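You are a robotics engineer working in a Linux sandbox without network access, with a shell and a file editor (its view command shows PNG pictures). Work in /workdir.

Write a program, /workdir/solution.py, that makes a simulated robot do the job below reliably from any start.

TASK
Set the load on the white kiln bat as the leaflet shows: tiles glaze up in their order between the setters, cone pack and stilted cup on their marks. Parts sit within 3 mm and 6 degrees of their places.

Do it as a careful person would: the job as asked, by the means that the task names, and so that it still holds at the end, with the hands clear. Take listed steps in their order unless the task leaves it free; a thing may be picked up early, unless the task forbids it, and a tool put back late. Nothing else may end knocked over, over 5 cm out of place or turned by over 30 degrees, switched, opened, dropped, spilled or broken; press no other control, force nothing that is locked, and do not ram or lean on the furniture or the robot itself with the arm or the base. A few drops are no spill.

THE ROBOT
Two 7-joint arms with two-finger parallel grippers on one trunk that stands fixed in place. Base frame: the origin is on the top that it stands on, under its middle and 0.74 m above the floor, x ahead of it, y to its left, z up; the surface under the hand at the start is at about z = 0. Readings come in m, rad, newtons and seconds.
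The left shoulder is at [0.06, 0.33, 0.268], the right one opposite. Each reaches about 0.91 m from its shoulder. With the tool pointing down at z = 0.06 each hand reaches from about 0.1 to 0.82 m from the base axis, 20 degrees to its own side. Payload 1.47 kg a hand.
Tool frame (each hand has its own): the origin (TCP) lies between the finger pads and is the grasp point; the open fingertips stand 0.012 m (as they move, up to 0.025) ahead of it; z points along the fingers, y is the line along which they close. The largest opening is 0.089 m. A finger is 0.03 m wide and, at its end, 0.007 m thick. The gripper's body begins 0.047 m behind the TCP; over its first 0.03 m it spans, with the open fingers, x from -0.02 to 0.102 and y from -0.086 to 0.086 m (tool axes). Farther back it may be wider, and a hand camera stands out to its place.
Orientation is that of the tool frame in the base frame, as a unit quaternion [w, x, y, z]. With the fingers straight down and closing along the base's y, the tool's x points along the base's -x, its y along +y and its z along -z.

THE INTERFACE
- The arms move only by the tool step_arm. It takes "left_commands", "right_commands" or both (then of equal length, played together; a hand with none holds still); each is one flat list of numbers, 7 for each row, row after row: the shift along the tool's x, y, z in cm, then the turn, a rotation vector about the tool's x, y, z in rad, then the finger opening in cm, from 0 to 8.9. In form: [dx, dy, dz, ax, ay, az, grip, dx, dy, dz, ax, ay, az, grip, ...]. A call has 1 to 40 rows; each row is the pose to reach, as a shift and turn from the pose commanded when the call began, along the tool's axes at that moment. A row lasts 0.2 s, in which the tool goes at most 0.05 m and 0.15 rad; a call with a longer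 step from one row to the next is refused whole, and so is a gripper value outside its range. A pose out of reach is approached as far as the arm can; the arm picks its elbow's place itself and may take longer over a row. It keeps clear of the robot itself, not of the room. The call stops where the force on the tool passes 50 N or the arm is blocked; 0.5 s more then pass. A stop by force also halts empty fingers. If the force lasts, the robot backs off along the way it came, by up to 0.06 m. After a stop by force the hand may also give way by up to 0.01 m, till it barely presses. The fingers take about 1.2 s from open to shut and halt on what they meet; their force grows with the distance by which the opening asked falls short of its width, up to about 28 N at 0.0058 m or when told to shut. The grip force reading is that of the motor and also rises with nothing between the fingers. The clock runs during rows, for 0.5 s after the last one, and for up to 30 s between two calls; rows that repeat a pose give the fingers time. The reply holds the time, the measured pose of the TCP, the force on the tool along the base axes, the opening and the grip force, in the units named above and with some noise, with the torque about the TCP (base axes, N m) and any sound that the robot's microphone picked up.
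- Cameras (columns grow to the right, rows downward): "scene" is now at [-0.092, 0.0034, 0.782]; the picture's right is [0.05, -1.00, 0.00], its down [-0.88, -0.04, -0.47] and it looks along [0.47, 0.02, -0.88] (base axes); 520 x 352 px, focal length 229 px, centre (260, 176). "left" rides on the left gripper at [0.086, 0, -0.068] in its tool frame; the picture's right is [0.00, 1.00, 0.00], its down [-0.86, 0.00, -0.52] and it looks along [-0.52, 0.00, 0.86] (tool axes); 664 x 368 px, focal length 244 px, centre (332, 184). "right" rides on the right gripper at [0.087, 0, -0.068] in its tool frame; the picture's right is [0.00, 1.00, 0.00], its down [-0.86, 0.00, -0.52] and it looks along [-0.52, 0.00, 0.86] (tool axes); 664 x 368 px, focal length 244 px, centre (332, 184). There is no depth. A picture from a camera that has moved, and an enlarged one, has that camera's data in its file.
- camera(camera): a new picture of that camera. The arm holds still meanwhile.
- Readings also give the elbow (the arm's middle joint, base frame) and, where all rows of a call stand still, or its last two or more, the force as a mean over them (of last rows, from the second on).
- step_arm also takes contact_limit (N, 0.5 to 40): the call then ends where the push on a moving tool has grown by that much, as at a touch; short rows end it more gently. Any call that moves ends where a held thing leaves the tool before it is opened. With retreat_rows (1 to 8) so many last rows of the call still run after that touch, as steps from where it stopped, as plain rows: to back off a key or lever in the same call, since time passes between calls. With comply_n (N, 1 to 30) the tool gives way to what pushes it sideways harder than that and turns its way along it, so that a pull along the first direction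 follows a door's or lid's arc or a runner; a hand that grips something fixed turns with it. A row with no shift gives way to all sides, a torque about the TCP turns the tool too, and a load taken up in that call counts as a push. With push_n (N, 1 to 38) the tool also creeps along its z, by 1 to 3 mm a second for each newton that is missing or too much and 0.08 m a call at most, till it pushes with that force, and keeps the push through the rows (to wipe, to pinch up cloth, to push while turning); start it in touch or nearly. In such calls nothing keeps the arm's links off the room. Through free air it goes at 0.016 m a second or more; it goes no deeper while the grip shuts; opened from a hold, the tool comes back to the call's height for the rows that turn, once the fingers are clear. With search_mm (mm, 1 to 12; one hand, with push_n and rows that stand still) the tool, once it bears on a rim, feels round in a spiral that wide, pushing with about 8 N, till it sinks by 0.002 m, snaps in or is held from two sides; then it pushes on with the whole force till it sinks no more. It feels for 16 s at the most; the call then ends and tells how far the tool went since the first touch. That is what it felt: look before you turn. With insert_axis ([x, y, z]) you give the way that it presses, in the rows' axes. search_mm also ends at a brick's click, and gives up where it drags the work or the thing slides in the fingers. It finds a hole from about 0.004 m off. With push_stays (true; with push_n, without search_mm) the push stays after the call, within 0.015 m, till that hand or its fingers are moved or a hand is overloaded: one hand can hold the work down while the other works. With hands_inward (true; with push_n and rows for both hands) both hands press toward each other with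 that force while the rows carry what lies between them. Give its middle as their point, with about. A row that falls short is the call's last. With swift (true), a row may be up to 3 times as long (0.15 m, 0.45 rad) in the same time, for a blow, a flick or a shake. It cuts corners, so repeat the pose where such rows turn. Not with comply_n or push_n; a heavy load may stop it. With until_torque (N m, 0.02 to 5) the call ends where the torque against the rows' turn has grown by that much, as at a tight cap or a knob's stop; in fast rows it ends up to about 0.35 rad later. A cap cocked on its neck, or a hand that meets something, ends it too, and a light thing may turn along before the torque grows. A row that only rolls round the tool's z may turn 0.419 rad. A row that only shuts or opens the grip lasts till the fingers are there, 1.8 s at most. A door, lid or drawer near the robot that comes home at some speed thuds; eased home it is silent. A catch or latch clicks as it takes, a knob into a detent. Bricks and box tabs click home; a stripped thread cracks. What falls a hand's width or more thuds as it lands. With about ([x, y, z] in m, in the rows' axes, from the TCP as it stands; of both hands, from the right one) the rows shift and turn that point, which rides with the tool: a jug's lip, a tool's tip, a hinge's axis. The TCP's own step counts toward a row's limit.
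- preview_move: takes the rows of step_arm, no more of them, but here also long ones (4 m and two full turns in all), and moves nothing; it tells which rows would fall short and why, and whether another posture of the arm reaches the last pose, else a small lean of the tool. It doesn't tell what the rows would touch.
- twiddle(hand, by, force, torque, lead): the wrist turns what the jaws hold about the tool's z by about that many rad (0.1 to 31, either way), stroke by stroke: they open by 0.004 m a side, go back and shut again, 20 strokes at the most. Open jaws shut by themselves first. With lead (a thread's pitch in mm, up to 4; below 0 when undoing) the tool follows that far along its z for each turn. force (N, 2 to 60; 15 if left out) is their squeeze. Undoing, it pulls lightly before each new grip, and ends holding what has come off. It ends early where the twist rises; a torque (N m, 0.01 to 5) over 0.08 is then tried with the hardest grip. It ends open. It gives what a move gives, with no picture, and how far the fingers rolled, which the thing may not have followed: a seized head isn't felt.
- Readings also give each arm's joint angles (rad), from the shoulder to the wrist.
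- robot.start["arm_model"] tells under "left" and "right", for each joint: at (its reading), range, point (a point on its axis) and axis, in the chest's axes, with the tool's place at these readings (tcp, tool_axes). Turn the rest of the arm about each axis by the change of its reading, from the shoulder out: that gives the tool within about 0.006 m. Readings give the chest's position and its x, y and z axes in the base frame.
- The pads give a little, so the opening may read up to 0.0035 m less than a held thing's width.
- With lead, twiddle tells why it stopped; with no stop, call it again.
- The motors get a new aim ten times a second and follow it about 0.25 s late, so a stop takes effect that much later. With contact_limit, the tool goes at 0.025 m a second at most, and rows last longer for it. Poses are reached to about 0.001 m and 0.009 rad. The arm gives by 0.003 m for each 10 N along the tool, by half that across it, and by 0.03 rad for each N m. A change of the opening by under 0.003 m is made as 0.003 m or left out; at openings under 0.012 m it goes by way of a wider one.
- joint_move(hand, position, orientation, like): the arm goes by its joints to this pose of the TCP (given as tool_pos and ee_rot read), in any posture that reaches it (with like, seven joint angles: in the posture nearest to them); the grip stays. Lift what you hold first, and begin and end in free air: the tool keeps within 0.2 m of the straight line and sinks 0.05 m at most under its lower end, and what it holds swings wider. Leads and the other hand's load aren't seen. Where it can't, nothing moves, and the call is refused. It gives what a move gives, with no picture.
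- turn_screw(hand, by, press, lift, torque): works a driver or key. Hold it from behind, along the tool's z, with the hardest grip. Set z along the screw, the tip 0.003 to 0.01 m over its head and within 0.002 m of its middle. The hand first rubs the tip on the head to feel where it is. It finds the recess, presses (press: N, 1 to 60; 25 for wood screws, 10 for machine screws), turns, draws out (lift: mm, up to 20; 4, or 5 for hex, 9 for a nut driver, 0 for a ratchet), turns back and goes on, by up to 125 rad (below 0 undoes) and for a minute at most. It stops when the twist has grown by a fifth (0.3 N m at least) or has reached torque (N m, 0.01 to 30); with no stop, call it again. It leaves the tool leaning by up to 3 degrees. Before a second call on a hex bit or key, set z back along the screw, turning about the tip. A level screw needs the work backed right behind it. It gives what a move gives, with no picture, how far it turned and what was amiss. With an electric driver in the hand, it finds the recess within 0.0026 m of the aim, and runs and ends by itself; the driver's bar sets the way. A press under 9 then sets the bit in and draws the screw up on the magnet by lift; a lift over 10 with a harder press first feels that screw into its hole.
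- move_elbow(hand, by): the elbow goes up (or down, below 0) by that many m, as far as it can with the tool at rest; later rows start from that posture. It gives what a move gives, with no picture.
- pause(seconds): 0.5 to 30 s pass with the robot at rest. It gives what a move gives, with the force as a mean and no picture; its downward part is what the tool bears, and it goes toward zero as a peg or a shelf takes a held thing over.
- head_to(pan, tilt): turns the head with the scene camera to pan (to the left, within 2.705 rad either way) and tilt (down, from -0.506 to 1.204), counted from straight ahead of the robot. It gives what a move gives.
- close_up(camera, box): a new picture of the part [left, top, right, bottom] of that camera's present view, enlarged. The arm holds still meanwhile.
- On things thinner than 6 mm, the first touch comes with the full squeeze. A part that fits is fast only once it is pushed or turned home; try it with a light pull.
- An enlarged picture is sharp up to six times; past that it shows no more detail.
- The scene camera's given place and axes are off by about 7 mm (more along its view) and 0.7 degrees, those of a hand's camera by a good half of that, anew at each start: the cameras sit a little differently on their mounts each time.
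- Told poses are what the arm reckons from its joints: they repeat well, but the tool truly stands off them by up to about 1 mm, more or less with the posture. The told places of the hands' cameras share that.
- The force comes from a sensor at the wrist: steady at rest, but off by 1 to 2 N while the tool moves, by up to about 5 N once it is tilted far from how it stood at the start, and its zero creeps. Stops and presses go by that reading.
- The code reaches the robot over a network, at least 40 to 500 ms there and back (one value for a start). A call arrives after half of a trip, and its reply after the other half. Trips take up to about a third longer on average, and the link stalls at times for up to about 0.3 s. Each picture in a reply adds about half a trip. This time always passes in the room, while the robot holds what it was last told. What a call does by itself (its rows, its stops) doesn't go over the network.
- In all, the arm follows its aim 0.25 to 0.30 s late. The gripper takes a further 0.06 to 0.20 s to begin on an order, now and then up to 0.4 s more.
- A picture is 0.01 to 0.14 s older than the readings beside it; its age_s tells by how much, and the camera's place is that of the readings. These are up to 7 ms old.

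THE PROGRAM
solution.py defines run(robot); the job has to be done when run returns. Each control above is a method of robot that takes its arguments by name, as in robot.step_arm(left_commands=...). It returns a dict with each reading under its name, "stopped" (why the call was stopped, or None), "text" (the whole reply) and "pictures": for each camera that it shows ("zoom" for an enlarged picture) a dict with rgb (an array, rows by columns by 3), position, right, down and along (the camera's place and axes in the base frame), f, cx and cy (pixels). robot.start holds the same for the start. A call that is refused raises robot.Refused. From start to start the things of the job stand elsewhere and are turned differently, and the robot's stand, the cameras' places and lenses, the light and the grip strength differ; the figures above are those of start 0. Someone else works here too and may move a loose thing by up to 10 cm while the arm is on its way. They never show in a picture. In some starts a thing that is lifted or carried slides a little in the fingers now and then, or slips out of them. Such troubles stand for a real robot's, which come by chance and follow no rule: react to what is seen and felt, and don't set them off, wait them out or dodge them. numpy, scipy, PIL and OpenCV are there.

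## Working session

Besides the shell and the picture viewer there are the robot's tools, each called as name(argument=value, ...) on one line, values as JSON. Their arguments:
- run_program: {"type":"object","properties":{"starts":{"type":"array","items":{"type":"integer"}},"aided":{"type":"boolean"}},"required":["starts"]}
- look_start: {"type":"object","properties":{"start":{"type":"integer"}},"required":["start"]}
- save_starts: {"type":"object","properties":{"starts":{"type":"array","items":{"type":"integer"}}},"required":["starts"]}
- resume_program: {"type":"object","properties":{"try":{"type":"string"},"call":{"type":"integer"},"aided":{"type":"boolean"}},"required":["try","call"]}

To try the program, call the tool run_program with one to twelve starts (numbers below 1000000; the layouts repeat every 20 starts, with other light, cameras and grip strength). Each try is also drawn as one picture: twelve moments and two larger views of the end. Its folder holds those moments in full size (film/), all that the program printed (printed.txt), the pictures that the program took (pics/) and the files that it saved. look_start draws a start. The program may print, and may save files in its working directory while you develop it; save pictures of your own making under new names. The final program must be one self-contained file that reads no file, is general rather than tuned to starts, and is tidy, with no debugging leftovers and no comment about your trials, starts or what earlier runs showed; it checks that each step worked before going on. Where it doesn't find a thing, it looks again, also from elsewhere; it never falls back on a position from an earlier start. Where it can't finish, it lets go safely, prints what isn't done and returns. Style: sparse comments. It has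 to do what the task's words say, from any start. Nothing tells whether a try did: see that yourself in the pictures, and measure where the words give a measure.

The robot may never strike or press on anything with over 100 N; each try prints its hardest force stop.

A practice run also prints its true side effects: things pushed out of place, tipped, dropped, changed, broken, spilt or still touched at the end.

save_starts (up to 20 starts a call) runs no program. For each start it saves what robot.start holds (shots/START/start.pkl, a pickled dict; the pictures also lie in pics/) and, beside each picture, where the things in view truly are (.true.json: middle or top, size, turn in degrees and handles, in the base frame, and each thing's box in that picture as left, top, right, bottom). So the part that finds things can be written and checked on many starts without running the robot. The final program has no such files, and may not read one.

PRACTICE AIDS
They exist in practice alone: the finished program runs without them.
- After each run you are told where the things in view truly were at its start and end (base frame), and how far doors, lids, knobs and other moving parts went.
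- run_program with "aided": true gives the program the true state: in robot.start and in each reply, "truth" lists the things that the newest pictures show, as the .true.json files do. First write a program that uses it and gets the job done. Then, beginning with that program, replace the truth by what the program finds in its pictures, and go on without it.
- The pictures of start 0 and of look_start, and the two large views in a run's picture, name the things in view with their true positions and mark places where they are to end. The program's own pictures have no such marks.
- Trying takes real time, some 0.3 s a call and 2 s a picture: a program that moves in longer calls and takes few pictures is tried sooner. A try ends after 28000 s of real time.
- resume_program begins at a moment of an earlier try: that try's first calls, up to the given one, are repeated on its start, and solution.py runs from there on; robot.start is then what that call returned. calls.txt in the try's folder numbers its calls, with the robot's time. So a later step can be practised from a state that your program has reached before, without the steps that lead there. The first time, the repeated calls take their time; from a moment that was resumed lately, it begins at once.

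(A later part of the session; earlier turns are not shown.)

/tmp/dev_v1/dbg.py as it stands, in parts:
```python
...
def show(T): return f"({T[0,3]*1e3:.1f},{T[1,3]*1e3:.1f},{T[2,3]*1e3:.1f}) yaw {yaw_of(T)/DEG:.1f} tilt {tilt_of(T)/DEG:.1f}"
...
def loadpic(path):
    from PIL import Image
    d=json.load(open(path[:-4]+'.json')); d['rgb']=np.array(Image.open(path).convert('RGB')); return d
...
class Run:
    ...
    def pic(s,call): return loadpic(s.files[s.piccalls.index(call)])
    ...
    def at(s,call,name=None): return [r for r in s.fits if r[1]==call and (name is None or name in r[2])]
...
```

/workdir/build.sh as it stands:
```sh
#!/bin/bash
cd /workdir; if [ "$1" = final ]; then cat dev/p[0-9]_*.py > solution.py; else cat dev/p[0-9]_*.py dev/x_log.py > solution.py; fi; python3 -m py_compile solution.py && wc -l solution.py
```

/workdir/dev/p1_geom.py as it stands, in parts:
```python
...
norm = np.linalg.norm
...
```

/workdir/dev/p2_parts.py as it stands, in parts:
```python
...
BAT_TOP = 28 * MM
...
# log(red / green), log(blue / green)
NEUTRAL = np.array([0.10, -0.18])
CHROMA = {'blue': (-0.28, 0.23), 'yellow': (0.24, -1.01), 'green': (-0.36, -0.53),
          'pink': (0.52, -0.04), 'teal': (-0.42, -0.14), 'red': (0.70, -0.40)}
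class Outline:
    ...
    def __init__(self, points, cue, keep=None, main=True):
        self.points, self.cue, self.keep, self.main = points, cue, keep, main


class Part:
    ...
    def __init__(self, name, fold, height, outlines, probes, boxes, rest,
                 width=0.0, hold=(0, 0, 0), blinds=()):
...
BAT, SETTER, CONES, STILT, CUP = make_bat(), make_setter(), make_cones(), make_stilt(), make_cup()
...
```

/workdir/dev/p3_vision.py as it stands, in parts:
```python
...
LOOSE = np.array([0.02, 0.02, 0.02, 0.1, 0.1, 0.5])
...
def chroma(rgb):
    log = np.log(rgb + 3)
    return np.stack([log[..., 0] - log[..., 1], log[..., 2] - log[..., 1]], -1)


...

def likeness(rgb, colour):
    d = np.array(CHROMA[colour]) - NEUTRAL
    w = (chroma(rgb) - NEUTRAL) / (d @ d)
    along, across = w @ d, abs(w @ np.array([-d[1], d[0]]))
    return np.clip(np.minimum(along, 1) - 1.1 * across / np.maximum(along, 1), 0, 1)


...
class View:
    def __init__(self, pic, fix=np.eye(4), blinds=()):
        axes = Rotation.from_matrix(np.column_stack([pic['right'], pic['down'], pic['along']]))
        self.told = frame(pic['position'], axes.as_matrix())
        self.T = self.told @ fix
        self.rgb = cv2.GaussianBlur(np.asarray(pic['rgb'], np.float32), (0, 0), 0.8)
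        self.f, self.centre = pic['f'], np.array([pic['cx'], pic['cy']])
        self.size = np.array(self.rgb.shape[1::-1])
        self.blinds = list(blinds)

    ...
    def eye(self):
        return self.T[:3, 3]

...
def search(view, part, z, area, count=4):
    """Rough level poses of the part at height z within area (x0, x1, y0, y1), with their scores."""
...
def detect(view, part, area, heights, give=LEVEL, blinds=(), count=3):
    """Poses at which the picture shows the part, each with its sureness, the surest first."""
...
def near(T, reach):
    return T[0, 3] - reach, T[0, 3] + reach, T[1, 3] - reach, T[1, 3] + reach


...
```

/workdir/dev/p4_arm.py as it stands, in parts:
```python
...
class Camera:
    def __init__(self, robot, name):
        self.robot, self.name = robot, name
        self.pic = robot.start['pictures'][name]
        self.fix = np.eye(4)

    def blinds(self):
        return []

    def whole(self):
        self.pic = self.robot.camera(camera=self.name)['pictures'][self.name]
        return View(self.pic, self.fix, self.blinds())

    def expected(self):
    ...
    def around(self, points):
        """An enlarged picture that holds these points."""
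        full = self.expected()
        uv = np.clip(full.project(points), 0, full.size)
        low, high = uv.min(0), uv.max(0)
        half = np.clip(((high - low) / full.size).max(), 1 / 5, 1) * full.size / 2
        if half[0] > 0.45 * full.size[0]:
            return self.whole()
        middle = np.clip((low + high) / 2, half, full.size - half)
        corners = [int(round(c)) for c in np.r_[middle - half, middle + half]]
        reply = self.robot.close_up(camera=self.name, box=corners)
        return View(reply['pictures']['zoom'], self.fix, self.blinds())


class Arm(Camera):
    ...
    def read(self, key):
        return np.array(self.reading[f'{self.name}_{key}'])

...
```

```bash
cd /workdir; python3 - <<'E'
import re
def sub(f,a,b,n=1):
    s=open(f).read(); assert s.count(a)>=1,(f,a); open(f,'w').write(s.replace(a,b) if n==0 else s.replace(a,b,n))
sub('dev/p2_parts.py',"NEUTRAL = np.array([0.10, -0.18])\n","NEUTRAL, WOOD = np.array([0.10, -0.18]), np.array([0.17, -0.29])\n")
sub('dev/p3_vision.py','''def likeness(rgb, colour):''','''def white_balance(pic):
    """Gains that take the colour cast out of a picture which mostly shows the wooden top."""
    rgb = np.asarray(pic['rgb'], np.float32)
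    red, blue = WOOD - np.median(chroma(rgb)[rgb.mean(-1) > 40], axis=0)
    return np.exp(np.clip([red, 0, blue], -0.25, 0.25))


def likeness(rgb, colour):''')
sub('dev/p3_vision.py',"def __init__(self, pic, fix=np.eye(4), blinds=()):","def __init__(self, pic, fix=np.eye(4), blinds=(), gains=1.0):")
sub('dev/p3_vision.py',"np.asarray(pic['rgb'], np.float32), (0, 0), 0.8)","np.float32(pic['rgb'] * gains), (0, 0), 0.8)")
sub('dev/p4_arm.py','''        self.fix = np.eye(4)

    def blinds(self):
        return []

    def whole(self):
        self.pic = self.robot.camera(camera=self.name)['pictures'][self.name]
        return View(self.pic, self.fix, self.blinds())
''','''        self.fix, self.gains = np.eye(4), white_balance(self.pic)

    def blinds(self):
        return []

    def whole(self):
        self.pic = self.robot.camera(camera=self.name)['pictures'][self.name]
        return View(self.pic, self.fix, self.blinds(), self.gains)
''')
sub('dev/p4_arm.py',"View(reply['pictures']['zoom'], self.fix, self.blinds())","View(reply['pictures']['zoom'], self.fix, self.blinds(), self.gains)")
E
cat > /tmp/a.py <<'E'
exec(open('/workdir/dev/dbg.py').read())
R=Run('012_start31')
g=white_balance(loadpic(R.d+'/pics/000_left.png')); print(g)
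for c in (7,9,11,13):
    r=R.at(c,'bat')[0]
    for gg in (1.0,g):
        v=View(R.pic(c),gains=gg); v.blinds=r[4]
        print(c,[round(float(s),2) for T,s in search(v,BAT,BAT_TOP,near(r[5],.13),3)],[(show(T),round(q,2)) for T,q in detect(v,BAT,near(r[5],.13),BAT.rest,LOOSE)[:1]])
out=[]
for d in sorted(glob.glob('shots/*')):
    st=pickle.load(open(d+'/start.pkl','rb')); p=st['pictures']['scene']
    t=[t for t in json.load(open(f'{d}/pics/000_scene.true.json'))['things'] if 'bat' in t['name']][0]
    row=[]
    for gg in (1.0,white_balance(p)):
        f=search(View(p,gains=gg),BAT,BAT_TOP,(0.1,0.65,-0.55,0.55),3)
        row+=[f[0][1],norm(f[0][0][:2,3]-t['centre'][:2])*1e3] if f else [0,99]
    out.append(row)
print(np.percentile(out,[0,5,50,95,100],axis=0))
E
python3 /tmp/a.py
```

```text
[0.9  1.   1.07]
7 [0.25, 0.2, 0.19] []
7 [0.95, 0.47, 0.41] [('(240.4,11.0,31.1) yaw -89.3 tilt 0.1', np.float32(0.99))]
9 [0.31, 0.24, 0.23] []
9 [0.97, 0.55, 0.48] [('(249.8,18.6,32.3) yaw -89.2 tilt 0.3', np.float32(0.99))]
11 [0.21, 0.16, 0.16] []
11 [0.54, 0.31, 0.3] [('(249.4,17.5,31.1) yaw -89.3 tilt 0.1', np.float32(0.77))]
13 [0.27, 0.2, 0.2] []
13 [0.66, 0.48, 0.35] [('(240.4,23.9,31.2) yaw -89.3 tilt 0.1', np.float32(0.93))]
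[[ 0.15  2.24  0.17  2.  ]
 [ 0.18  2.8   0.18  2.24]
 [ 0.25  9.92  0.25  9.67]
 [ 0.33 21.02  0.33 20.64]
 [ 0.37 24.41  0.36 24.41]]
```

```bash
cd /workdir; ./build.sh
```

```text
1556 solution.py
```

run_program(starts=[42,43,44,45,46,48,49,50,51,52,53,47])

```text
start 42: the program ran to its end; ended at 430 s after 212 calls; force stops 0; side effects: none; picture: runs/016_start42/film.png
truly, at the start (base frame, m): test kiln bat middle [0.312, 0.121, 0.022], turned -90.0 degrees; blue unfired tile middle [0.452, 0.002, 0.026], turned -90.0 degrees; tile setter middle [0.294, 0.361, 0.035], turned -86.0 degrees; yellow unfired tile middle [0.452, 0.082, 0.026], turned -90.0 degrees; tile setter middle [0.424, 0.372, 0.035], turned -96.0 degrees; green unfired tile middle [0.451, 0.242, 0.026], turned -90.0 degrees; tile setter middle [0.297, -0.119, 0.035], turned -85.0 degrees; pink unfired tile middle [0.451, 0.162, 0.026], turned -90.0 degrees; witness cone pack middle [0.463, -0.083, 0.041], turned -90.0 degrees; three point stilt middle [0.396, -0.085, 0.02], turned 60.0 degrees; teal unfired cup middle [0.437, -0.186, 0.036], turned 8.0 degrees; teal t-shirt middle [0.318, -0.365, 0.035], its own corners (two of the hem, then the upper outer ends) [[0.238, -0.359, 0.002], [0.317, -0.339, 0.001], [0.336, -0.463, 0.001], [0.258, -0.291, 0.003]], the middle of its top edge [0.411, -0.417, 0.002], 18% lying open; kiln load ware board middle [0.364, 0.121, 0.01], turned -90.0 degrees; kiln load leaflet middle [0.637, 0.158, 0.133], turned -92.0 degrees
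truly, at the end (base frame, m): test kiln bat middle [0.312, 0.121, 0.022], turned -90.0 degrees; blue unfired tile middle [0.312, 0.176, 0.034], turned -90.0 degrees; tile setter middle [0.312, 0.176, 0.045], turned -90.0 degrees; yellow unfired tile middle [0.312, 0.176, 0.07], turned -90.0 degrees; tile setter middle [0.312, 0.175, 0.081], turned -90.0 degrees; green unfired tile middle [0.312, 0.176, 0.106], turned -90.0 degrees; tile setter middle [0.312, 0.176, 0.117], turned -90.0 degrees; pink unfired tile middle [0.312, 0.176, 0.142], turned -90.0 degrees; witness cone pack middle [0.348, 0.052, 0.057], turned -90.0 degrees; three point stilt middle [0.286, 0.056, 0.036], turned 30.0 degrees; teal unfired cup middle [0.288, 0.053, 0.067], turned 8.0 degrees; blue towel middle [0.377, 0.591, 0.019], its own corners [[0.434, 0.673, 0.001], [0.484, 0.526, 0.002], [0.388, 0.516, 0.029], [0.263, 0.631, 0.001]], 25% lying open; folded teal t-shirt middle [0.155, -0.618, 0.031], turned -89.0 degrees; teal t-shirt middle [0.318, -0.365, 0.035], its own corners (two of the hem, then the upper outer ends) [[0.238, -0.359, 0.002], [0.317, -0.339, 0.001], [0.336, -0.463, 0.001], [0.258, -0.291, 0.003]], the middle of its top edge [0.411, -0.417, 0.002], 18% lying open; folded teal t-shirt middle [0.164, -0.613, 0.01], turned -91.0 degrees
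The load is set.
calls 212 sim 430s real 232s

start 43: the program ran to its end; ended at 452 s after 223 calls; force stops 0; side effects: none; picture: runs/016_start43/film.png
truly, at the start (base frame, m): test kiln bat middle [0.301, 0.021, 0.022], turned -91.0 degrees; blue unfired tile middle [0.439, -0.101, 0.026], turned -91.0 degrees; tile setter middle [0.289, 0.261, 0.035], turned -87.0 degrees; yellow unfired tile middle [0.441, -0.021, 0.026], turned -91.0 degrees; tile setter middle [0.429, 0.31, 0.035], turned 24.0 degrees; green unfired tile middle [0.443, 0.139, 0.026], turned -91.0 degrees; tile setter middle [0.282, -0.218, 0.035], turned -86.0 degrees; pink unfired tile middle [0.442, 0.059, 0.026], turned -91.0 degrees; witness cone pack middle [0.443, -0.171, 0.041], turned -78.0 degrees; three point stilt middle [0.379, -0.185, 0.02], turned -91.0 degrees; teal unfired cup middle [0.424, -0.271, 0.036], turned -91.0 degrees; kiln load ware board middle [0.353, 0.02, 0.01], turned -91.0 degrees; kiln load leaflet middle [0.625, 0.018, 0.133], turned -92.0 degrees; teal t-shirt middle [0.318, -0.465, 0.035], its own corners (two of the hem, then the upper outer ends) [[0.238, -0.459, 0.002], [0.317, -0.439, 0.001], [0.336, -0.563, 0.001], [0.258, -0.391, 0.003]], the middle of its top edge [0.411, -0.517, 0.002], 18% lying open
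truly, at the end (base frame, m): test kiln bat middle [0.301, 0.021, 0.022], turned -91.0 degrees; blue unfired tile middle [0.302, 0.076, 0.034], turned -91.0 degrees; tile setter middle [0.303, 0.076, 0.045], turned -91.0 degrees; yellow unfired tile middle [0.302, 0.077, 0.07], turned -91.0 degrees; tile setter middle [0.302, 0.075, 0.081], turned -91.0 degrees; green unfired tile middle [0.302, 0.076, 0.106], turned -91.0 degrees; tile setter middle [0.303, 0.075, 0.117], turned -91.0 degrees; pink unfired tile middle [0.303, 0.076, 0.142], turned -91.0 degrees; witness cone pack middle [0.336, -0.048, 0.057], turned -91.0 degrees; three point stilt middle [0.28, -0.046, 0.036], turned -91.0 degrees; teal unfired cup middle [0.275, -0.046, 0.067], turned -77.0 degrees; teal t-shirt middle [0.318, -0.465, 0.035], its own corners (two of the hem, then the upper outer ends) [[0.238, -0.459, 0.002], [0.317, -0.439, 0.001], [0.336, -0.563, 0.001], [0.258, -0.391, 0.003]], the middle of its top edge [0.411, -0.517, 0.002], 18% lying open; blue towel middle [0.377, 0.491, 0.019], its own corners [[0.434, 0.573, 0.001], [0.484, 0.426, 0.002], [0.388, 0.416, 0.029], [0.263, 0.531, 0.001]], 25% lying open; folded teal t-shirt middle [0.155, -0.718, 0.031], turned -89.0 degrees; folded teal t-shirt middle [0.164, -0.713, 0.01], turned -91.0 degrees
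The load is set.
calls 223 sim 452s real 246s

start 44: the program ran to its end; ended at 404 s after 208 calls; force stops 0; side effects: none; picture: runs/016_start44/film.png
truly, at the start (base frame, m): test kiln bat middle [0.298, -0.025, 0.022], turned -90.0 degrees; blue unfired tile middle [0.438, -0.145, 0.026], turned -90.0 degrees; tile setter middle [0.282, 0.215, 0.035], turned -86.0 degrees; yellow unfired tile middle [0.438, -0.065, 0.026], turned -90.0 degrees; tile setter middle [0.412, 0.225, 0.035], turned -96.0 degrees; green unfired tile middle [0.438, 0.095, 0.026], turned -90.0 degrees; tile setter middle [0.269, -0.258, 0.035], turned -27.0 degrees; pink unfired tile middle [0.438, 0.015, 0.026], turned -90.0 degrees; witness cone pack middle [0.466, -0.222, 0.041], turned -173.0 degrees; three point stilt middle [0.379, -0.23, 0.02], turned -90.0 degrees; teal unfired cup middle [0.425, -0.315, 0.036], turned -90.0 degrees; kiln load ware board middle [0.35, -0.025, 0.01], turned -90.0 degrees; kiln load leaflet middle [0.627, -0.096, 0.133], turned -86.0 degrees; teal t-shirt middle [0.318, -0.515, 0.035], its own corners (two of the hem, then the upper outer ends) [[0.238, -0.509, 0.002], [0.317, -0.489, 0.001], [0.336, -0.613, 0.001], [0.258, -0.441, 0.003]], the middle of its top edge [0.411, -0.567, 0.002], 18% lying open
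truly, at the end (base frame, m): test kiln bat middle [0.298, -0.025, 0.022], turned -90.0 degrees; blue unfired tile middle [0.298, 0.029, 0.034], turned -90.0 degrees; tile setter middle [0.298, 0.03, 0.045], turned -90.0 degrees; yellow unfired tile middle [0.299, 0.029, 0.07], turned -89.0 degrees; tile setter middle [0.299, 0.03, 0.081], turned -90.0 degrees; green unfired tile middle [0.299, 0.03, 0.106], turned -90.0 degrees; tile setter middle [0.299, 0.03, 0.117], turned -90.0 degrees; pink unfired tile middle [0.299, 0.03, 0.142], turned -90.0 degrees; witness cone pack middle [0.334, -0.095, 0.057], turned -90.0 degrees; three point stilt middle [0.278, -0.093, 0.036], turned -90.0 degrees; teal unfired cup middle [0.274, -0.093, 0.067], turned -76.0 degrees; teal t-shirt middle [0.318, -0.515, 0.035], its own corners (two of the hem, then the upper outer ends) [[0.238, -0.509, 0.002], [0.317, -0.489, 0.001], [0.336, -0.613, 0.001], [0.258, -0.441, 0.003]], the middle of its top edge [0.411, -0.567, 0.002], 18% lying open; blue towel middle [0.377, 0.441, 0.019], its own corners [[0.434, 0.523, 0.001], [0.484, 0.376, 0.002], [0.388, 0.366, 0.029], [0.263, 0.481, 0.001]], 25% lying open; folded teal t-shirt middle [0.155, -0.768, 0.031], turned -89.0 degrees; folded teal t-shirt middle [0.164, -0.763, 0.01], turned -91.0 degrees
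The load is set.
calls 208 sim 404s real 228s

start 45: the program ran to its end; ended at 381 s after 221 calls; force stops 0; side effects: none; picture: runs/016_start45/film.png
truly, at the start (base frame, m): test kiln bat middle [0.307, 0.13, 0.022], turned -92.0 degrees; blue unfired tile middle [0.442, 0.005, 0.026], turned -92.0 degrees; tile setter middle [0.301, 0.371, 0.035], turned -88.0 degrees; yellow unfired tile middle [0.446, 0.085, 0.026], turned -92.0 degrees; tile setter middle [0.452, 0.418, 0.035], turned -15.0 degrees; green unfired tile middle [0.452, 0.245, 0.026], turned -92.0 degrees; tile setter middle [0.282, -0.109, 0.035], turned -87.0 degrees; pink unfired tile middle [0.449, 0.165, 0.026], turned -92.0 degrees; witness cone pack middle [0.449, -0.08, 0.041], turned -92.0 degrees; three point stilt middle [0.38, -0.078, 0.02], turned -92.0 degrees; teal unfired cup middle [0.423, -0.164, 0.036], turned -92.0 degrees; kiln load leaflet middle [0.627, 0.088, 0.133], turned -89.0 degrees; blue towel middle [0.377, 0.591, 0.019], its own corners [[0.434, 0.673, 0.001], [0.484, 0.526, 0.002], [0.388, 0.516, 0.029], [0.263, 0.631, 0.001]], 25% lying open; kiln load ware board middle [0.359, 0.128, 0.01], turned -92.0 degrees
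truly, at the end (base frame, m): test kiln bat middle [0.307, 0.13, 0.022], turned -92.0 degrees; blue unfired tile middle [0.309, 0.185, 0.034], turned -92.0 degrees; tile setter middle [0.31, 0.185, 0.045], turned -92.0 degrees; yellow unfired tile middle [0.31, 0.186, 0.07], turned -92.0 degrees; tile setter middle [0.309, 0.185, 0.081], turned -92.0 degrees; green unfired tile middle [0.31, 0.186, 0.106], turned -92.0 degrees; tile setter middle [0.309, 0.184, 0.117], turned -92.0 degrees; pink unfired tile middle [0.309, 0.185, 0.142], turned -92.0 degrees; witness cone pack middle [0.34, 0.06, 0.057], turned -92.0 degrees; teal unfired cup middle [0.281, 0.063, 0.067], turned -95.0 degrees; blue towel middle [0.377, 0.591, 0.019], its own corners [[0.434, 0.673, 0.001], [0.484, 0.526, 0.002], [0.388, 0.516, 0.029], [0.263, 0.631, 0.001]], 25% lying open; folded teal t-shirt middle [0.155, -0.618, 0.031], turned -89.0 degrees; teal t-shirt middle [0.318, -0.365, 0.035], its own corners (two of the hem, then the upper outer ends) [[0.238, -0.359, 0.002], [0.317, -0.339, 0.001], [0.336, -0.463, 0.001], [0.258, -0.292, 0.003]], the middle of its top edge [0.411, -0.417, 0.002], 18% lying open; folded teal t-shirt middle [0.163, -0.613, 0.01], turned -91.0 degrees
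The load is set.
calls 221 sim 381s real 222s

start 46: the program ran to its end; ended at 419 s after 220 calls; force stops 0; side effects: none; picture: runs/016_start46/film.png
truly, at the start (base frame, m): test kiln bat middle [0.298, 0.025, 0.022], turned -90.0 degrees; blue unfired tile middle [0.438, -0.095, 0.026], turned -90.0 degrees; tile setter middle [0.267, 0.262, 0.035], turned -72.0 degrees; yellow unfired tile middle [0.438, -0.015, 0.026], turned -90.0 degrees; tile setter middle [0.415, 0.248, 0.035], turned -23.0 degrees; green unfired tile middle [0.438, 0.145, 0.026], turned -90.0 degrees; tile setter middle [0.282, -0.215, 0.035], turned -85.0 degrees; pink unfired tile middle [0.438, 0.065, 0.026], turned -90.0 degrees; witness cone pack middle [0.448, -0.18, 0.041], turned -90.0 degrees; three point stilt middle [0.379, -0.18, 0.02], turned -90.0 degrees; teal unfired cup middle [0.425, -0.265, 0.036], turned -90.0 degrees; kiln load leaflet middle [0.617, 0.026, 0.133], turned -87.0 degrees; kiln load ware board middle [0.35, 0.025, 0.01], turned -90.0 degrees; blue towel middle [0.377, 0.491, 0.019], its own corners [[0.434, 0.573, 0.001], [0.484, 0.426, 0.002], [0.388, 0.416, 0.029], [0.263, 0.531, 0.001]], 25% lying open
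truly, at the end (base frame, m): test kiln bat middle [0.298, 0.025, 0.022], turned -90.0 degrees; blue unfired tile middle [0.298, 0.079, 0.034], turned -90.0 degrees; tile setter middle [0.298, 0.08, 0.045], turned -90.0 degrees; yellow unfired tile middle [0.298, 0.08, 0.07], turned -90.0 degrees; tile setter middle [0.298, 0.08, 0.081], turned -90.0 degrees; green unfired tile middle [0.298, 0.081, 0.106], turned -90.0 degrees; tile setter middle [0.298, 0.08, 0.117], turned -90.0 degrees; pink unfired tile middle [0.298, 0.08, 0.142], turned -90.0 degrees; witness cone pack middle [0.334, -0.044, 0.057], turned -90.0 degrees; three point stilt middle [0.279, -0.044, 0.036], turned -90.0 degrees; teal unfired cup middle [0.275, -0.043, 0.067], turned -90.0 degrees; teal t-shirt middle [0.318, -0.465, 0.035], its own corners (two of the hem, then the upper outer ends) [[0.238, -0.459, 0.002], [0.317, -0.439, 0.001], [0.336, -0.563, 0.001], [0.258, -0.391, 0.003]], the middle of its top edge [0.411, -0.517, 0.002], 18% lying open; blue towel middle [0.377, 0.491, 0.019], its own corners [[0.434, 0.573, 0.001], [0.484, 0.426, 0.002], [0.388, 0.416, 0.029], [0.263, 0.531, 0.001]], 25% lying open; folded teal t-shirt middle [0.155, -0.718, 0.031], turned -89.0 degrees; folded teal t-shirt middle [0.164, -0.713, 0.01], turned -91.0 degrees
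setter: the fingers did not close on it
setter: the setter is not where it was
The load is set.
calls 220 sim 419s real 233s

start 48: the program ran to its end; ended at 435 s after 212 calls; force stops 0; side effects: none; picture: runs/016_start48/film.png
truly, at the start (base frame, m): test kiln bat middle [0.299, 0.018, 0.022], turned -93.0 degrees; blue unfired tile middle [0.433, -0.108, 0.026], turned -93.0 degrees; tile setter middle [0.294, 0.259, 0.035], turned -89.0 degrees; yellow unfired tile middle [0.437, -0.028, 0.026], turned -93.0 degrees; tile setter middle [0.428, 0.297, 0.035], turned 13.0 degrees; green unfired tile middle [0.444, 0.132, 0.026], turned -93.0 degrees; tile setter middle [0.272, -0.221, 0.035], turned -88.0 degrees; pink unfired tile middle [0.44, 0.052, 0.026], turned -93.0 degrees; witness cone pack middle [0.439, -0.194, 0.041], turned -93.0 degrees; three point stilt middle [0.37, -0.19, 0.02], turned -93.0 degrees; teal unfired cup middle [0.401, -0.291, 0.036], turned 128.0 degrees; kiln load leaflet middle [0.638, 0.015, 0.133], turned -90.0 degrees; kiln load ware board middle [0.351, 0.016, 0.01], turned -93.0 degrees; teal t-shirt middle [0.318, -0.465, 0.035], its own corners (two of the hem, then the upper outer ends) [[0.238, -0.459, 0.002], [0.317, -0.439, 0.001], [0.336, -0.563, 0.001], [0.258, -0.391, 0.003]], the middle of its top edge [0.411, -0.517, 0.002], 18% lying open; blue towel middle [0.377, 0.491, 0.019], its own corners [[0.434, 0.573, 0.001], [0.484, 0.426, 0.002], [0.388, 0.416, 0.029], [0.263, 0.531, 0.001]], 25% lying open
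truly, at the end (base frame, m): test kiln bat middle [0.299, 0.018, 0.022], turned -93.0 degrees; blue unfired tile middle [0.302, 0.073, 0.034], turned -93.0 degrees; tile setter middle [0.302, 0.073, 0.045], turned -93.0 degrees; yellow unfired tile middle [0.301, 0.074, 0.07], turned -93.0 degrees; tile setter middle [0.302, 0.072, 0.081], turned -93.0 degrees; green unfired tile middle [0.301, 0.073, 0.106], turned -93.0 degrees; tile setter middle [0.302, 0.072, 0.117], turned -93.0 degrees; pink unfired tile middle [0.302, 0.073, 0.142], turned -93.0 degrees; witness cone pack middle [0.331, -0.052, 0.057], turned -92.0 degrees; three point stilt middle [0.277, -0.049, 0.036], turned -93.0 degrees; teal unfired cup middle [0.271, -0.049, 0.067], turned 136.0 degrees; teal t-shirt middle [0.318, -0.465, 0.035], its own corners (two of the hem, then the upper outer ends) [[0.238, -0.459, 0.002], [0.317, -0.439, 0.001], [0.336, -0.563, 0.001], [0.258, -0.391, 0.003]], the middle of its top edge [0.411, -0.517, 0.002], 18% lying open; blue towel middle [0.377, 0.491, 0.019], its own corners [[0.434, 0.573, 0.001], [0.484, 0.426, 0.002], [0.388, 0.416, 0.029], [0.263, 0.531, 0.001]], 25% lying open; folded teal t-shirt middle [0.155, -0.718, 0.031], turned -89.0 degrees; folded teal t-shirt middle [0.164, -0.713, 0.01], turned -91.0 degrees
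The load is set.
calls 212 sim 435s real 240s

start 49: the program ran to its end; ended at 395 s after 209 calls; force stops 0; side effects: none; picture: runs/016_start49/film.png
truly, at the start (base frame, m): test kiln bat middle [0.258, 0.032, 0.022], turned -88.0 degrees; blue unfired tile middle [0.403, -0.083, 0.026], turned -88.0 degrees; tile setter middle [0.224, 0.236, 0.035], turned 27.0 degrees; yellow unfired tile middle [0.4, -0.003, 0.026], turned -88.0 degrees; tile setter middle [0.363, 0.286, 0.035], turned -94.0 degrees; green unfired tile middle [0.394, 0.157, 0.026], turned -88.0 degrees; tile setter middle [0.251, -0.209, 0.035], turned -83.0 degrees; pink unfired tile middle [0.397, 0.077, 0.026], turned -88.0 degrees; witness cone pack middle [0.416, -0.168, 0.041], turned -88.0 degrees; three point stilt middle [0.347, -0.17, 0.02], turned -88.0 degrees; teal unfired cup middle [0.388, -0.264, 0.036], turned 152.0 degrees; kiln load leaflet middle [0.581, -0.04, 0.133], turned -93.0 degrees; kiln load ware board middle [0.31, 0.033, 0.01], turned -88.0 degrees; teal t-shirt middle [0.268, -0.465, 0.035], its own corners (two of the hem, then the upper outer ends) [[0.188, -0.459, 0.002], [0.267, -0.439, 0.001], [0.286, -0.563, 0.001], [0.208, -0.391, 0.003]], the middle of its top edge [0.361, -0.517, 0.002], 18% lying open
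truly, at the end (base frame, m): test kiln bat middle [0.258, 0.032, 0.022], turned -88.0 degrees; blue unfired tile middle [0.256, 0.087, 0.034], turned -88.0 degrees; tile setter middle [0.256, 0.086, 0.045], turned 92.0 degrees; yellow unfired tile middle [0.257, 0.087, 0.07], turned -88.0 degrees; tile setter middle [0.257, 0.087, 0.081], turned -88.0 degrees; green unfired tile middle [0.256, 0.087, 0.106], turned -88.0 degrees; tile setter middle [0.256, 0.087, 0.117], turned -88.0 degrees; pink unfired tile middle [0.257, 0.086, 0.142], turned -88.0 degrees; witness cone pack middle [0.297, -0.036, 0.057], turned -88.0 degrees; three point stilt middle [0.241, -0.038, 0.036], turned -88.0 degrees; teal unfired cup middle [0.238, -0.038, 0.067], turned 154.0 degrees; blue towel middle [0.327, 0.491, 0.019], its own corners [[0.384, 0.573, 0.001], [0.434, 0.426, 0.002], [0.338, 0.416, 0.029], [0.213, 0.531, 0.001]], 25% lying open; teal t-shirt middle [0.268, -0.465, 0.035], its own corners (two of the hem, then the upper outer ends) [[0.188, -0.459, 0.002], [0.267, -0.439, 0.001], [0.286, -0.563, 0.001], [0.208, -0.391, 0.003]], the middle of its top edge [0.361, -0.517, 0.002], 18% lying open; folded teal t-shirt middle [0.105, -0.718, 0.031], turned -89.0 degrees; folded teal t-shirt middle [0.114, -0.713, 0.01], turned -91.0 degrees
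The load is set.
calls 209 sim 395s real 227s

start 50: the program ran to its end; ended at 420 s after 205 calls; force stops 0; side effects: none; picture: runs/016_start50/film.png
truly, at the start (base frame, m): test kiln bat middle [0.29, -0.034, 0.022], turned -89.0 degrees; blue unfired tile middle [0.432, -0.151, 0.026], turned -89.0 degrees; tile setter middle [0.27, 0.206, 0.035], turned -85.0 degrees; yellow unfired tile middle [0.431, -0.071, 0.026], turned -89.0 degrees; tile setter middle [0.399, 0.218, 0.035], turned -95.0 degrees; green unfired tile middle [0.428, 0.089, 0.026], turned -89.0 degrees; tile setter middle [0.278, -0.274, 0.035], turned -84.0 degrees; pink unfired tile middle [0.429, 0.009, 0.026], turned -89.0 degrees; witness cone pack middle [0.444, -0.236, 0.041], turned -89.0 degrees; three point stilt middle [0.375, -0.237, 0.02], turned -89.0 degrees; teal unfired cup middle [0.422, -0.322, 0.036], turned -89.0 degrees; kiln load ware board middle [0.342, -0.033, 0.01], turned -89.0 degrees; kiln load leaflet middle [0.624, -0.08, 0.133], turned -85.0 degrees; teal t-shirt middle [0.318, -0.515, 0.035], its own corners (two of the hem, then the upper outer ends) [[0.238, -0.509, 0.002], [0.317, -0.489, 0.001], [0.336, -0.613, 0.001], [0.258, -0.441, 0.003]], the middle of its top edge [0.411, -0.567, 0.002], 18% lying open
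truly, at the end (base frame, m): test kiln bat middle [0.29, -0.034, 0.022], turned -89.0 degrees; blue unfired tile middle [0.289, 0.021, 0.034], turned -89.0 degrees; tile setter middle [0.289, 0.022, 0.045], turned -89.0 degrees; yellow unfired tile middle [0.289, 0.021, 0.07], turned -89.0 degrees; tile setter middle [0.289, 0.022, 0.081], turned -89.0 degrees; green unfired tile middle [0.288, 0.022, 0.106], turned -89.0 degrees; tile setter middle [0.289, 0.021, 0.117], turned -89.0 degrees; pink unfired tile middle [0.289, 0.021, 0.142], turned -89.0 degrees; witness cone pack middle [0.327, -0.101, 0.057], turned -89.0 degrees; three point stilt middle [0.272, -0.102, 0.036], turned -89.0 degrees; teal unfired cup middle [0.268, -0.103, 0.067], turned -87.0 degrees; teal t-shirt middle [0.318, -0.515, 0.035], its own corners (two of the hem, then the upper outer ends) [[0.238, -0.509, 0.002], [0.317, -0.489, 0.001], [0.336, -0.613, 0.001], [0.258, -0.441, 0.003]], the middle of its top edge [0.411, -0.567, 0.002], 18% lying open; blue towel middle [0.377, 0.441, 0.019], its own corners [[0.434, 0.523, 0.001], [0.484, 0.376, 0.002], [0.388, 0.366, 0.029], [0.263, 0.481, 0.001]], 25% lying open; folded teal t-shirt middle [0.155, -0.768, 0.031], turned -89.0 degrees; folded teal t-shirt middle [0.164, -0.763, 0.01], turned -91.0 degrees
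The load is set.
calls 205 sim 420s real 237s

start 51: the program ran to its end; ended at 398 s after 219 calls; force stops 0; side effects: none; picture: runs/016_start51/film.png
truly, at the start (base frame, m): test kiln bat middle [0.242, 0.018, 0.022], turned -89.0 degrees; blue unfired tile middle [0.384, -0.1, 0.026], turned -89.0 degrees; tile setter middle [0.222, 0.258, 0.035], turned -85.0 degrees; yellow unfired tile middle [0.383, -0.02, 0.026], turned -89.0 degrees; tile setter middle [0.351, 0.27, 0.035], turned -95.0 degrees; green unfired tile middle [0.38, 0.14, 0.026], turned -89.0 degrees; tile setter middle [0.23, -0.222, 0.035], turned -84.0 degrees; pink unfired tile middle [0.381, 0.06, 0.026], turned -89.0 degrees; witness cone pack middle [0.396, -0.184, 0.041], turned -89.0 degrees; three point stilt middle [0.327, -0.186, 0.02], turned -89.0 degrees; teal unfired cup middle [0.374, -0.27, 0.036], turned -89.0 degrees; kiln load leaflet middle [0.561, 0.059, 0.133], turned -89.0 degrees; kiln load ware board middle [0.294, 0.019, 0.01], turned -89.0 degrees; teal t-shirt middle [0.268, -0.465, 0.035], its own corners (two of the hem, then the upper outer ends) [[0.188, -0.459, 0.002], [0.267, -0.439, 0.001], [0.286, -0.563, 0.001], [0.208, -0.391, 0.003]], the middle of its top edge [0.361, -0.517, 0.002], 18% lying open
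truly, at the end (base frame, m): test kiln bat middle [0.242, 0.018, 0.022], turned -89.0 degrees; blue unfired tile middle [0.241, 0.073, 0.034], turned -89.0 degrees; tile setter middle [0.241, 0.072, 0.045], turned -89.0 degrees; yellow unfired tile middle [0.242, 0.072, 0.07], turned -89.0 degrees; tile setter middle [0.241, 0.073, 0.081], turned -89.0 degrees; green unfired tile middle [0.242, 0.073, 0.106], turned -89.0 degrees; tile setter middle [0.241, 0.072, 0.117], turned -90.0 degrees; pink unfired tile middle [0.241, 0.073, 0.142], turned -89.0 degrees; witness cone pack middle [0.279, -0.05, 0.057], turned -89.0 degrees; three point stilt middle [0.218, -0.054, 0.036], turned 151.0 degrees; teal unfired cup middle [0.22, -0.051, 0.067], turned -88.0 degrees; blue towel middle [0.327, 0.491, 0.019], its own corners [[0.384, 0.573, 0.001], [0.434, 0.426, 0.002], [0.338, 0.416, 0.029], [0.213, 0.531, 0.001]], 25% lying open; teal t-shirt middle [0.268, -0.465, 0.035], its own corners (two of the hem, then the upper outer ends) [[0.188, -0.459, 0.002], [0.267, -0.439, 0.001], [0.286, -0.563, 0.001], [0.208, -0.391, 0.003]], the middle of its top edge [0.361, -0.517, 0.002], 18% lying open; folded teal t-shirt middle [0.105, -0.718, 0.031], turned -89.0 degrees; folded teal t-shirt middle [0.114, -0.713, 0.01], turned -91.0 degrees
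The load is set.
calls 219 sim 398s real 232s

start 52: the program ran to its end; ended at 383 s after 212 calls; force stops 0; side effects: none; picture: runs/016_start52/film.png
truly, at the start (base frame, m): test kiln bat middle [0.258, -0.024, 0.022], turned -88.0 degrees; blue unfired tile middle [0.402, -0.139, 0.026], turned -88.0 degrees; tile setter middle [0.233, 0.215, 0.035], turned -84.0 degrees; yellow unfired tile middle [0.399, -0.059, 0.026], turned -88.0 degrees; tile setter middle [0.374, 0.262, 0.035], turned 165.0 degrees; green unfired tile middle [0.393, 0.101, 0.026], turned -88.0 degrees; tile setter middle [0.25, -0.265, 0.035], turned -83.0 degrees; pink unfired tile middle [0.396, 0.021, 0.026], turned -88.0 degrees; witness cone pack middle [0.415, -0.224, 0.041], turned -88.0 degrees; three point stilt middle [0.346, -0.226, 0.02], turned -88.0 degrees; teal unfired cup middle [0.395, -0.309, 0.036], turned -88.0 degrees; kiln load ware board middle [0.31, -0.022, 0.01], turned -88.0 degrees; kiln load leaflet middle [0.58, -0.107, 0.133], turned -90.0 degrees; teal t-shirt middle [0.268, -0.515, 0.035], its own corners (two of the hem, then the upper outer ends) [[0.188, -0.509, 0.002], [0.267, -0.489, 0.001], [0.286, -0.613, 0.001], [0.208, -0.441, 0.003]], the middle of its top edge [0.361, -0.567, 0.002], 18% lying open; blue towel middle [0.327, 0.441, 0.019], its own corners [[0.384, 0.523, 0.001], [0.434, 0.376, 0.002], [0.338, 0.366, 0.029], [0.213, 0.481, 0.001]], 25% lying open
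truly, at the end (base frame, m): test kiln bat middle [0.258, -0.024, 0.022], turned -88.0 degrees; blue unfired tile middle [0.255, 0.03, 0.034], turned -88.0 degrees; tile setter middle [0.255, 0.031, 0.045], turned -88.0 degrees; yellow unfired tile middle [0.255, 0.03, 0.07], turned -88.0 degrees; tile setter middle [0.256, 0.031, 0.081], turned 92.0 degrees; green unfired tile middle [0.256, 0.031, 0.106], turned -88.0 degrees; tile setter middle [0.256, 0.03, 0.117], turned -88.0 degrees; pink unfired tile middle [0.256, 0.031, 0.142], turned -88.0 degrees; witness cone pack middle [0.296, -0.091, 0.057], turned -88.0 degrees; three point stilt middle [0.24, -0.093, 0.036], turned -88.0 degrees; teal unfired cup middle [0.236, -0.092, 0.067], turned -71.0 degrees; teal t-shirt middle [0.268, -0.515, 0.035], its own corners (two of the hem, then the upper outer ends) [[0.188, -0.509, 0.002], [0.267, -0.489, 0.001], [0.286, -0.613, 0.001], [0.208, -0.441, 0.003]], the middle of its top edge [0.361, -0.567, 0.002], 18% lying open; blue towel middle [0.327, 0.441, 0.019], its own corners [[0.384, 0.523, 0.001], [0.434, 0.376, 0.002], [0.338, 0.366, 0.029], [0.213, 0.481, 0.001]], 25% lying open; folded teal t-shirt middle [0.105, -0.768, 0.031], turned -89.0 degrees; folded teal t-shirt middle [0.114, -0.763, 0.01], turned -91.0 degrees
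The load is set.
calls 212 sim 383s real 235s

start 53: the program ran to its end; ended at 400 s after 219 calls; force stops 0; side effects: none; picture: runs/016_start53/film.png
truly, at the start (base frame, m): test kiln bat middle [0.305, 0.134, 0.022], turned -89.0 degrees; blue unfired tile middle [0.448, 0.018, 0.026], turned -89.0 degrees; tile setter middle [0.283, 0.374, 0.035], turned -85.0 degrees; yellow unfired tile middle [0.446, 0.098, 0.026], turned -89.0 degrees; tile setter middle [0.422, 0.369, 0.035], turned -142.0 degrees; green unfired tile middle [0.442, 0.258, 0.026], turned -89.0 degrees; tile setter middle [0.295, -0.106, 0.035], turned -84.0 degrees; pink unfired tile middle [0.444, 0.178, 0.026], turned -89.0 degrees; witness cone pack middle [0.46, -0.067, 0.041], turned -89.0 degrees; three point stilt middle [0.391, -0.069, 0.02], turned -89.0 degrees; teal unfired cup middle [0.439, -0.172, 0.036], turned -133.0 degrees; kiln load ware board middle [0.357, 0.135, 0.01], turned -89.0 degrees; kiln load leaflet middle [0.631, 0.11, 0.133], turned -88.0 degrees; teal t-shirt middle [0.318, -0.365, 0.035], its own corners (two of the hem, then the upper outer ends) [[0.238, -0.359, 0.002], [0.317, -0.339, 0.001], [0.336, -0.463, 0.001], [0.258, -0.292, 0.003]], the middle of its top edge [0.411, -0.417, 0.002], 18% lying open
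truly, at the end (base frame, m): test kiln bat middle [0.305, 0.134, 0.022], turned -89.0 degrees; blue unfired tile middle [0.304, 0.189, 0.034], turned -88.0 degrees; tile setter middle [0.304, 0.189, 0.045], turned -89.0 degrees; yellow unfired tile middle [0.304, 0.189, 0.07], turned -89.0 degrees; tile setter middle [0.304, 0.189, 0.081], turned 91.0 degrees; green unfired tile middle [0.304, 0.189, 0.106], turned -89.0 degrees; tile setter middle [0.304, 0.189, 0.117], turned -89.0 degrees; pink unfired tile middle [0.304, 0.189, 0.142], turned -89.0 degrees; witness cone pack middle [0.343, 0.066, 0.057], turned -89.0 degrees; three point stilt middle [0.287, 0.066, 0.036], turned -88.0 degrees; teal unfired cup middle [0.283, 0.066, 0.067], turned -132.0 degrees; blue towel middle [0.377, 0.591, 0.019], its own corners [[0.434, 0.673, 0.001], [0.484, 0.526, 0.002], [0.388, 0.516, 0.029], [0.263, 0.631, 0.001]], 25% lying open; folded teal t-shirt middle [0.155, -0.618, 0.031], turned -89.0 degrees; teal t-shirt middle [0.318, -0.365, 0.035], its own corners (two of the hem, then the upper outer ends) [[0.238, -0.359, 0.002], [0.317, -0.339, 0.001], [0.336, -0.463, 0.001], [0.258, -0.292, 0.003]], the middle of its top edge [0.411, -0.417, 0.002], 18% lying open; folded teal t-shirt middle [0.163, -0.613, 0.01], turned -91.0 degrees
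stilt: the fingers did not close on it
The load is set.
calls 219 sim 400s real 227s

start 47: the program ran to its end; ended at 437 s after 238 calls; force stops 0; side effects: none; picture: runs/016_start47/film.png
truly, at the start (base frame, m): test kiln bat middle [0.234, 0.031, 0.022], turned -89.0 degrees; blue unfired tile middle [0.377, -0.085, 0.026], turned -89.0 degrees; tile setter middle [0.198, 0.282, 0.035], turned 82.0 degrees; yellow unfired tile middle [0.375, -0.005, 0.026], turned -89.0 degrees; tile setter middle [0.342, 0.284, 0.035], turned -95.0 degrees; green unfired tile middle [0.371, 0.155, 0.026], turned -89.0 degrees; tile setter middle [0.224, -0.209, 0.035], turned -84.0 degrees; pink unfired tile middle [0.373, 0.075, 0.026], turned -89.0 degrees; witness cone pack middle [0.389, -0.17, 0.041], turned -89.0 degrees; three point stilt middle [0.321, -0.172, 0.02], turned -89.0 degrees; teal unfired cup middle [0.369, -0.255, 0.036], turned -89.0 degrees; kiln load leaflet middle [0.569, -0.022, 0.133], turned -91.0 degrees; kiln load ware board middle [0.286, 0.033, 0.01], turned -89.0 degrees; teal t-shirt middle [0.268, -0.465, 0.035], its own corners (two of the hem, then the upper outer ends) [[0.188, -0.459, 0.002], [0.267, -0.439, 0.001], [0.286, -0.563, 0.001], [0.208, -0.391, 0.003]], the middle of its top edge [0.361, -0.517, 0.002], 18% lying open; blue towel middle [0.327, 0.491, 0.019], its own corners [[0.384, 0.573, 0.001], [0.434, 0.426, 0.002], [0.338, 0.416, 0.029], [0.213, 0.531, 0.001]], 25% lying open
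truly, at the end (base frame, m): test kiln bat middle [0.234, 0.031, 0.022], turned -89.0 degrees; blue unfired tile middle [0.233, 0.087, 0.034], turned 1.0 degrees; tile setter middle [0.234, 0.087, 0.045], turned 91.0 degrees; yellow unfired tile middle [0.233, 0.086, 0.07], turned -89.0 degrees; tile setter middle [0.233, 0.086, 0.081], turned -89.0 degrees; green unfired tile middle [0.233, 0.086, 0.106], turned -89.0 degrees; tile setter middle [0.234, 0.086, 0.117], turned -89.0 degrees; pink unfired tile middle [0.233, 0.087, 0.142], turned -88.0 degrees; witness cone pack middle [0.272, -0.037, 0.057], turned -89.0 degrees; three point stilt middle [0.217, -0.038, 0.036], turned -89.0 degrees; teal unfired cup middle [0.212, -0.038, 0.067], turned -88.0 degrees; blue towel middle [0.327, 0.491, 0.019], its own corners [[0.384, 0.573, 0.001], [0.434, 0.426, 0.002], [0.338, 0.416, 0.029], [0.213, 0.531, 0.001]], 25% lying open; teal t-shirt middle [0.268, -0.465, 0.035], its own corners (two of the hem, then the upper outer ends) [[0.188, -0.459, 0.002], [0.267, -0.439, 0.001], [0.286, -0.563, 0.001], [0.208, -0.391, 0.003]], the middle of its top edge [0.361, -0.517, 0.002], 18% lying open; folded teal t-shirt middle [0.105, -0.718, 0.031], turned -89.0 degrees; folded teal t-shirt middle [0.114, -0.713, 0.01], turned -91.0 degrees
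blue tile: it slipped out of the fingers
pink tile: it slipped out of the fingers
The load is set.
calls 238 sim 436s real 253s
```

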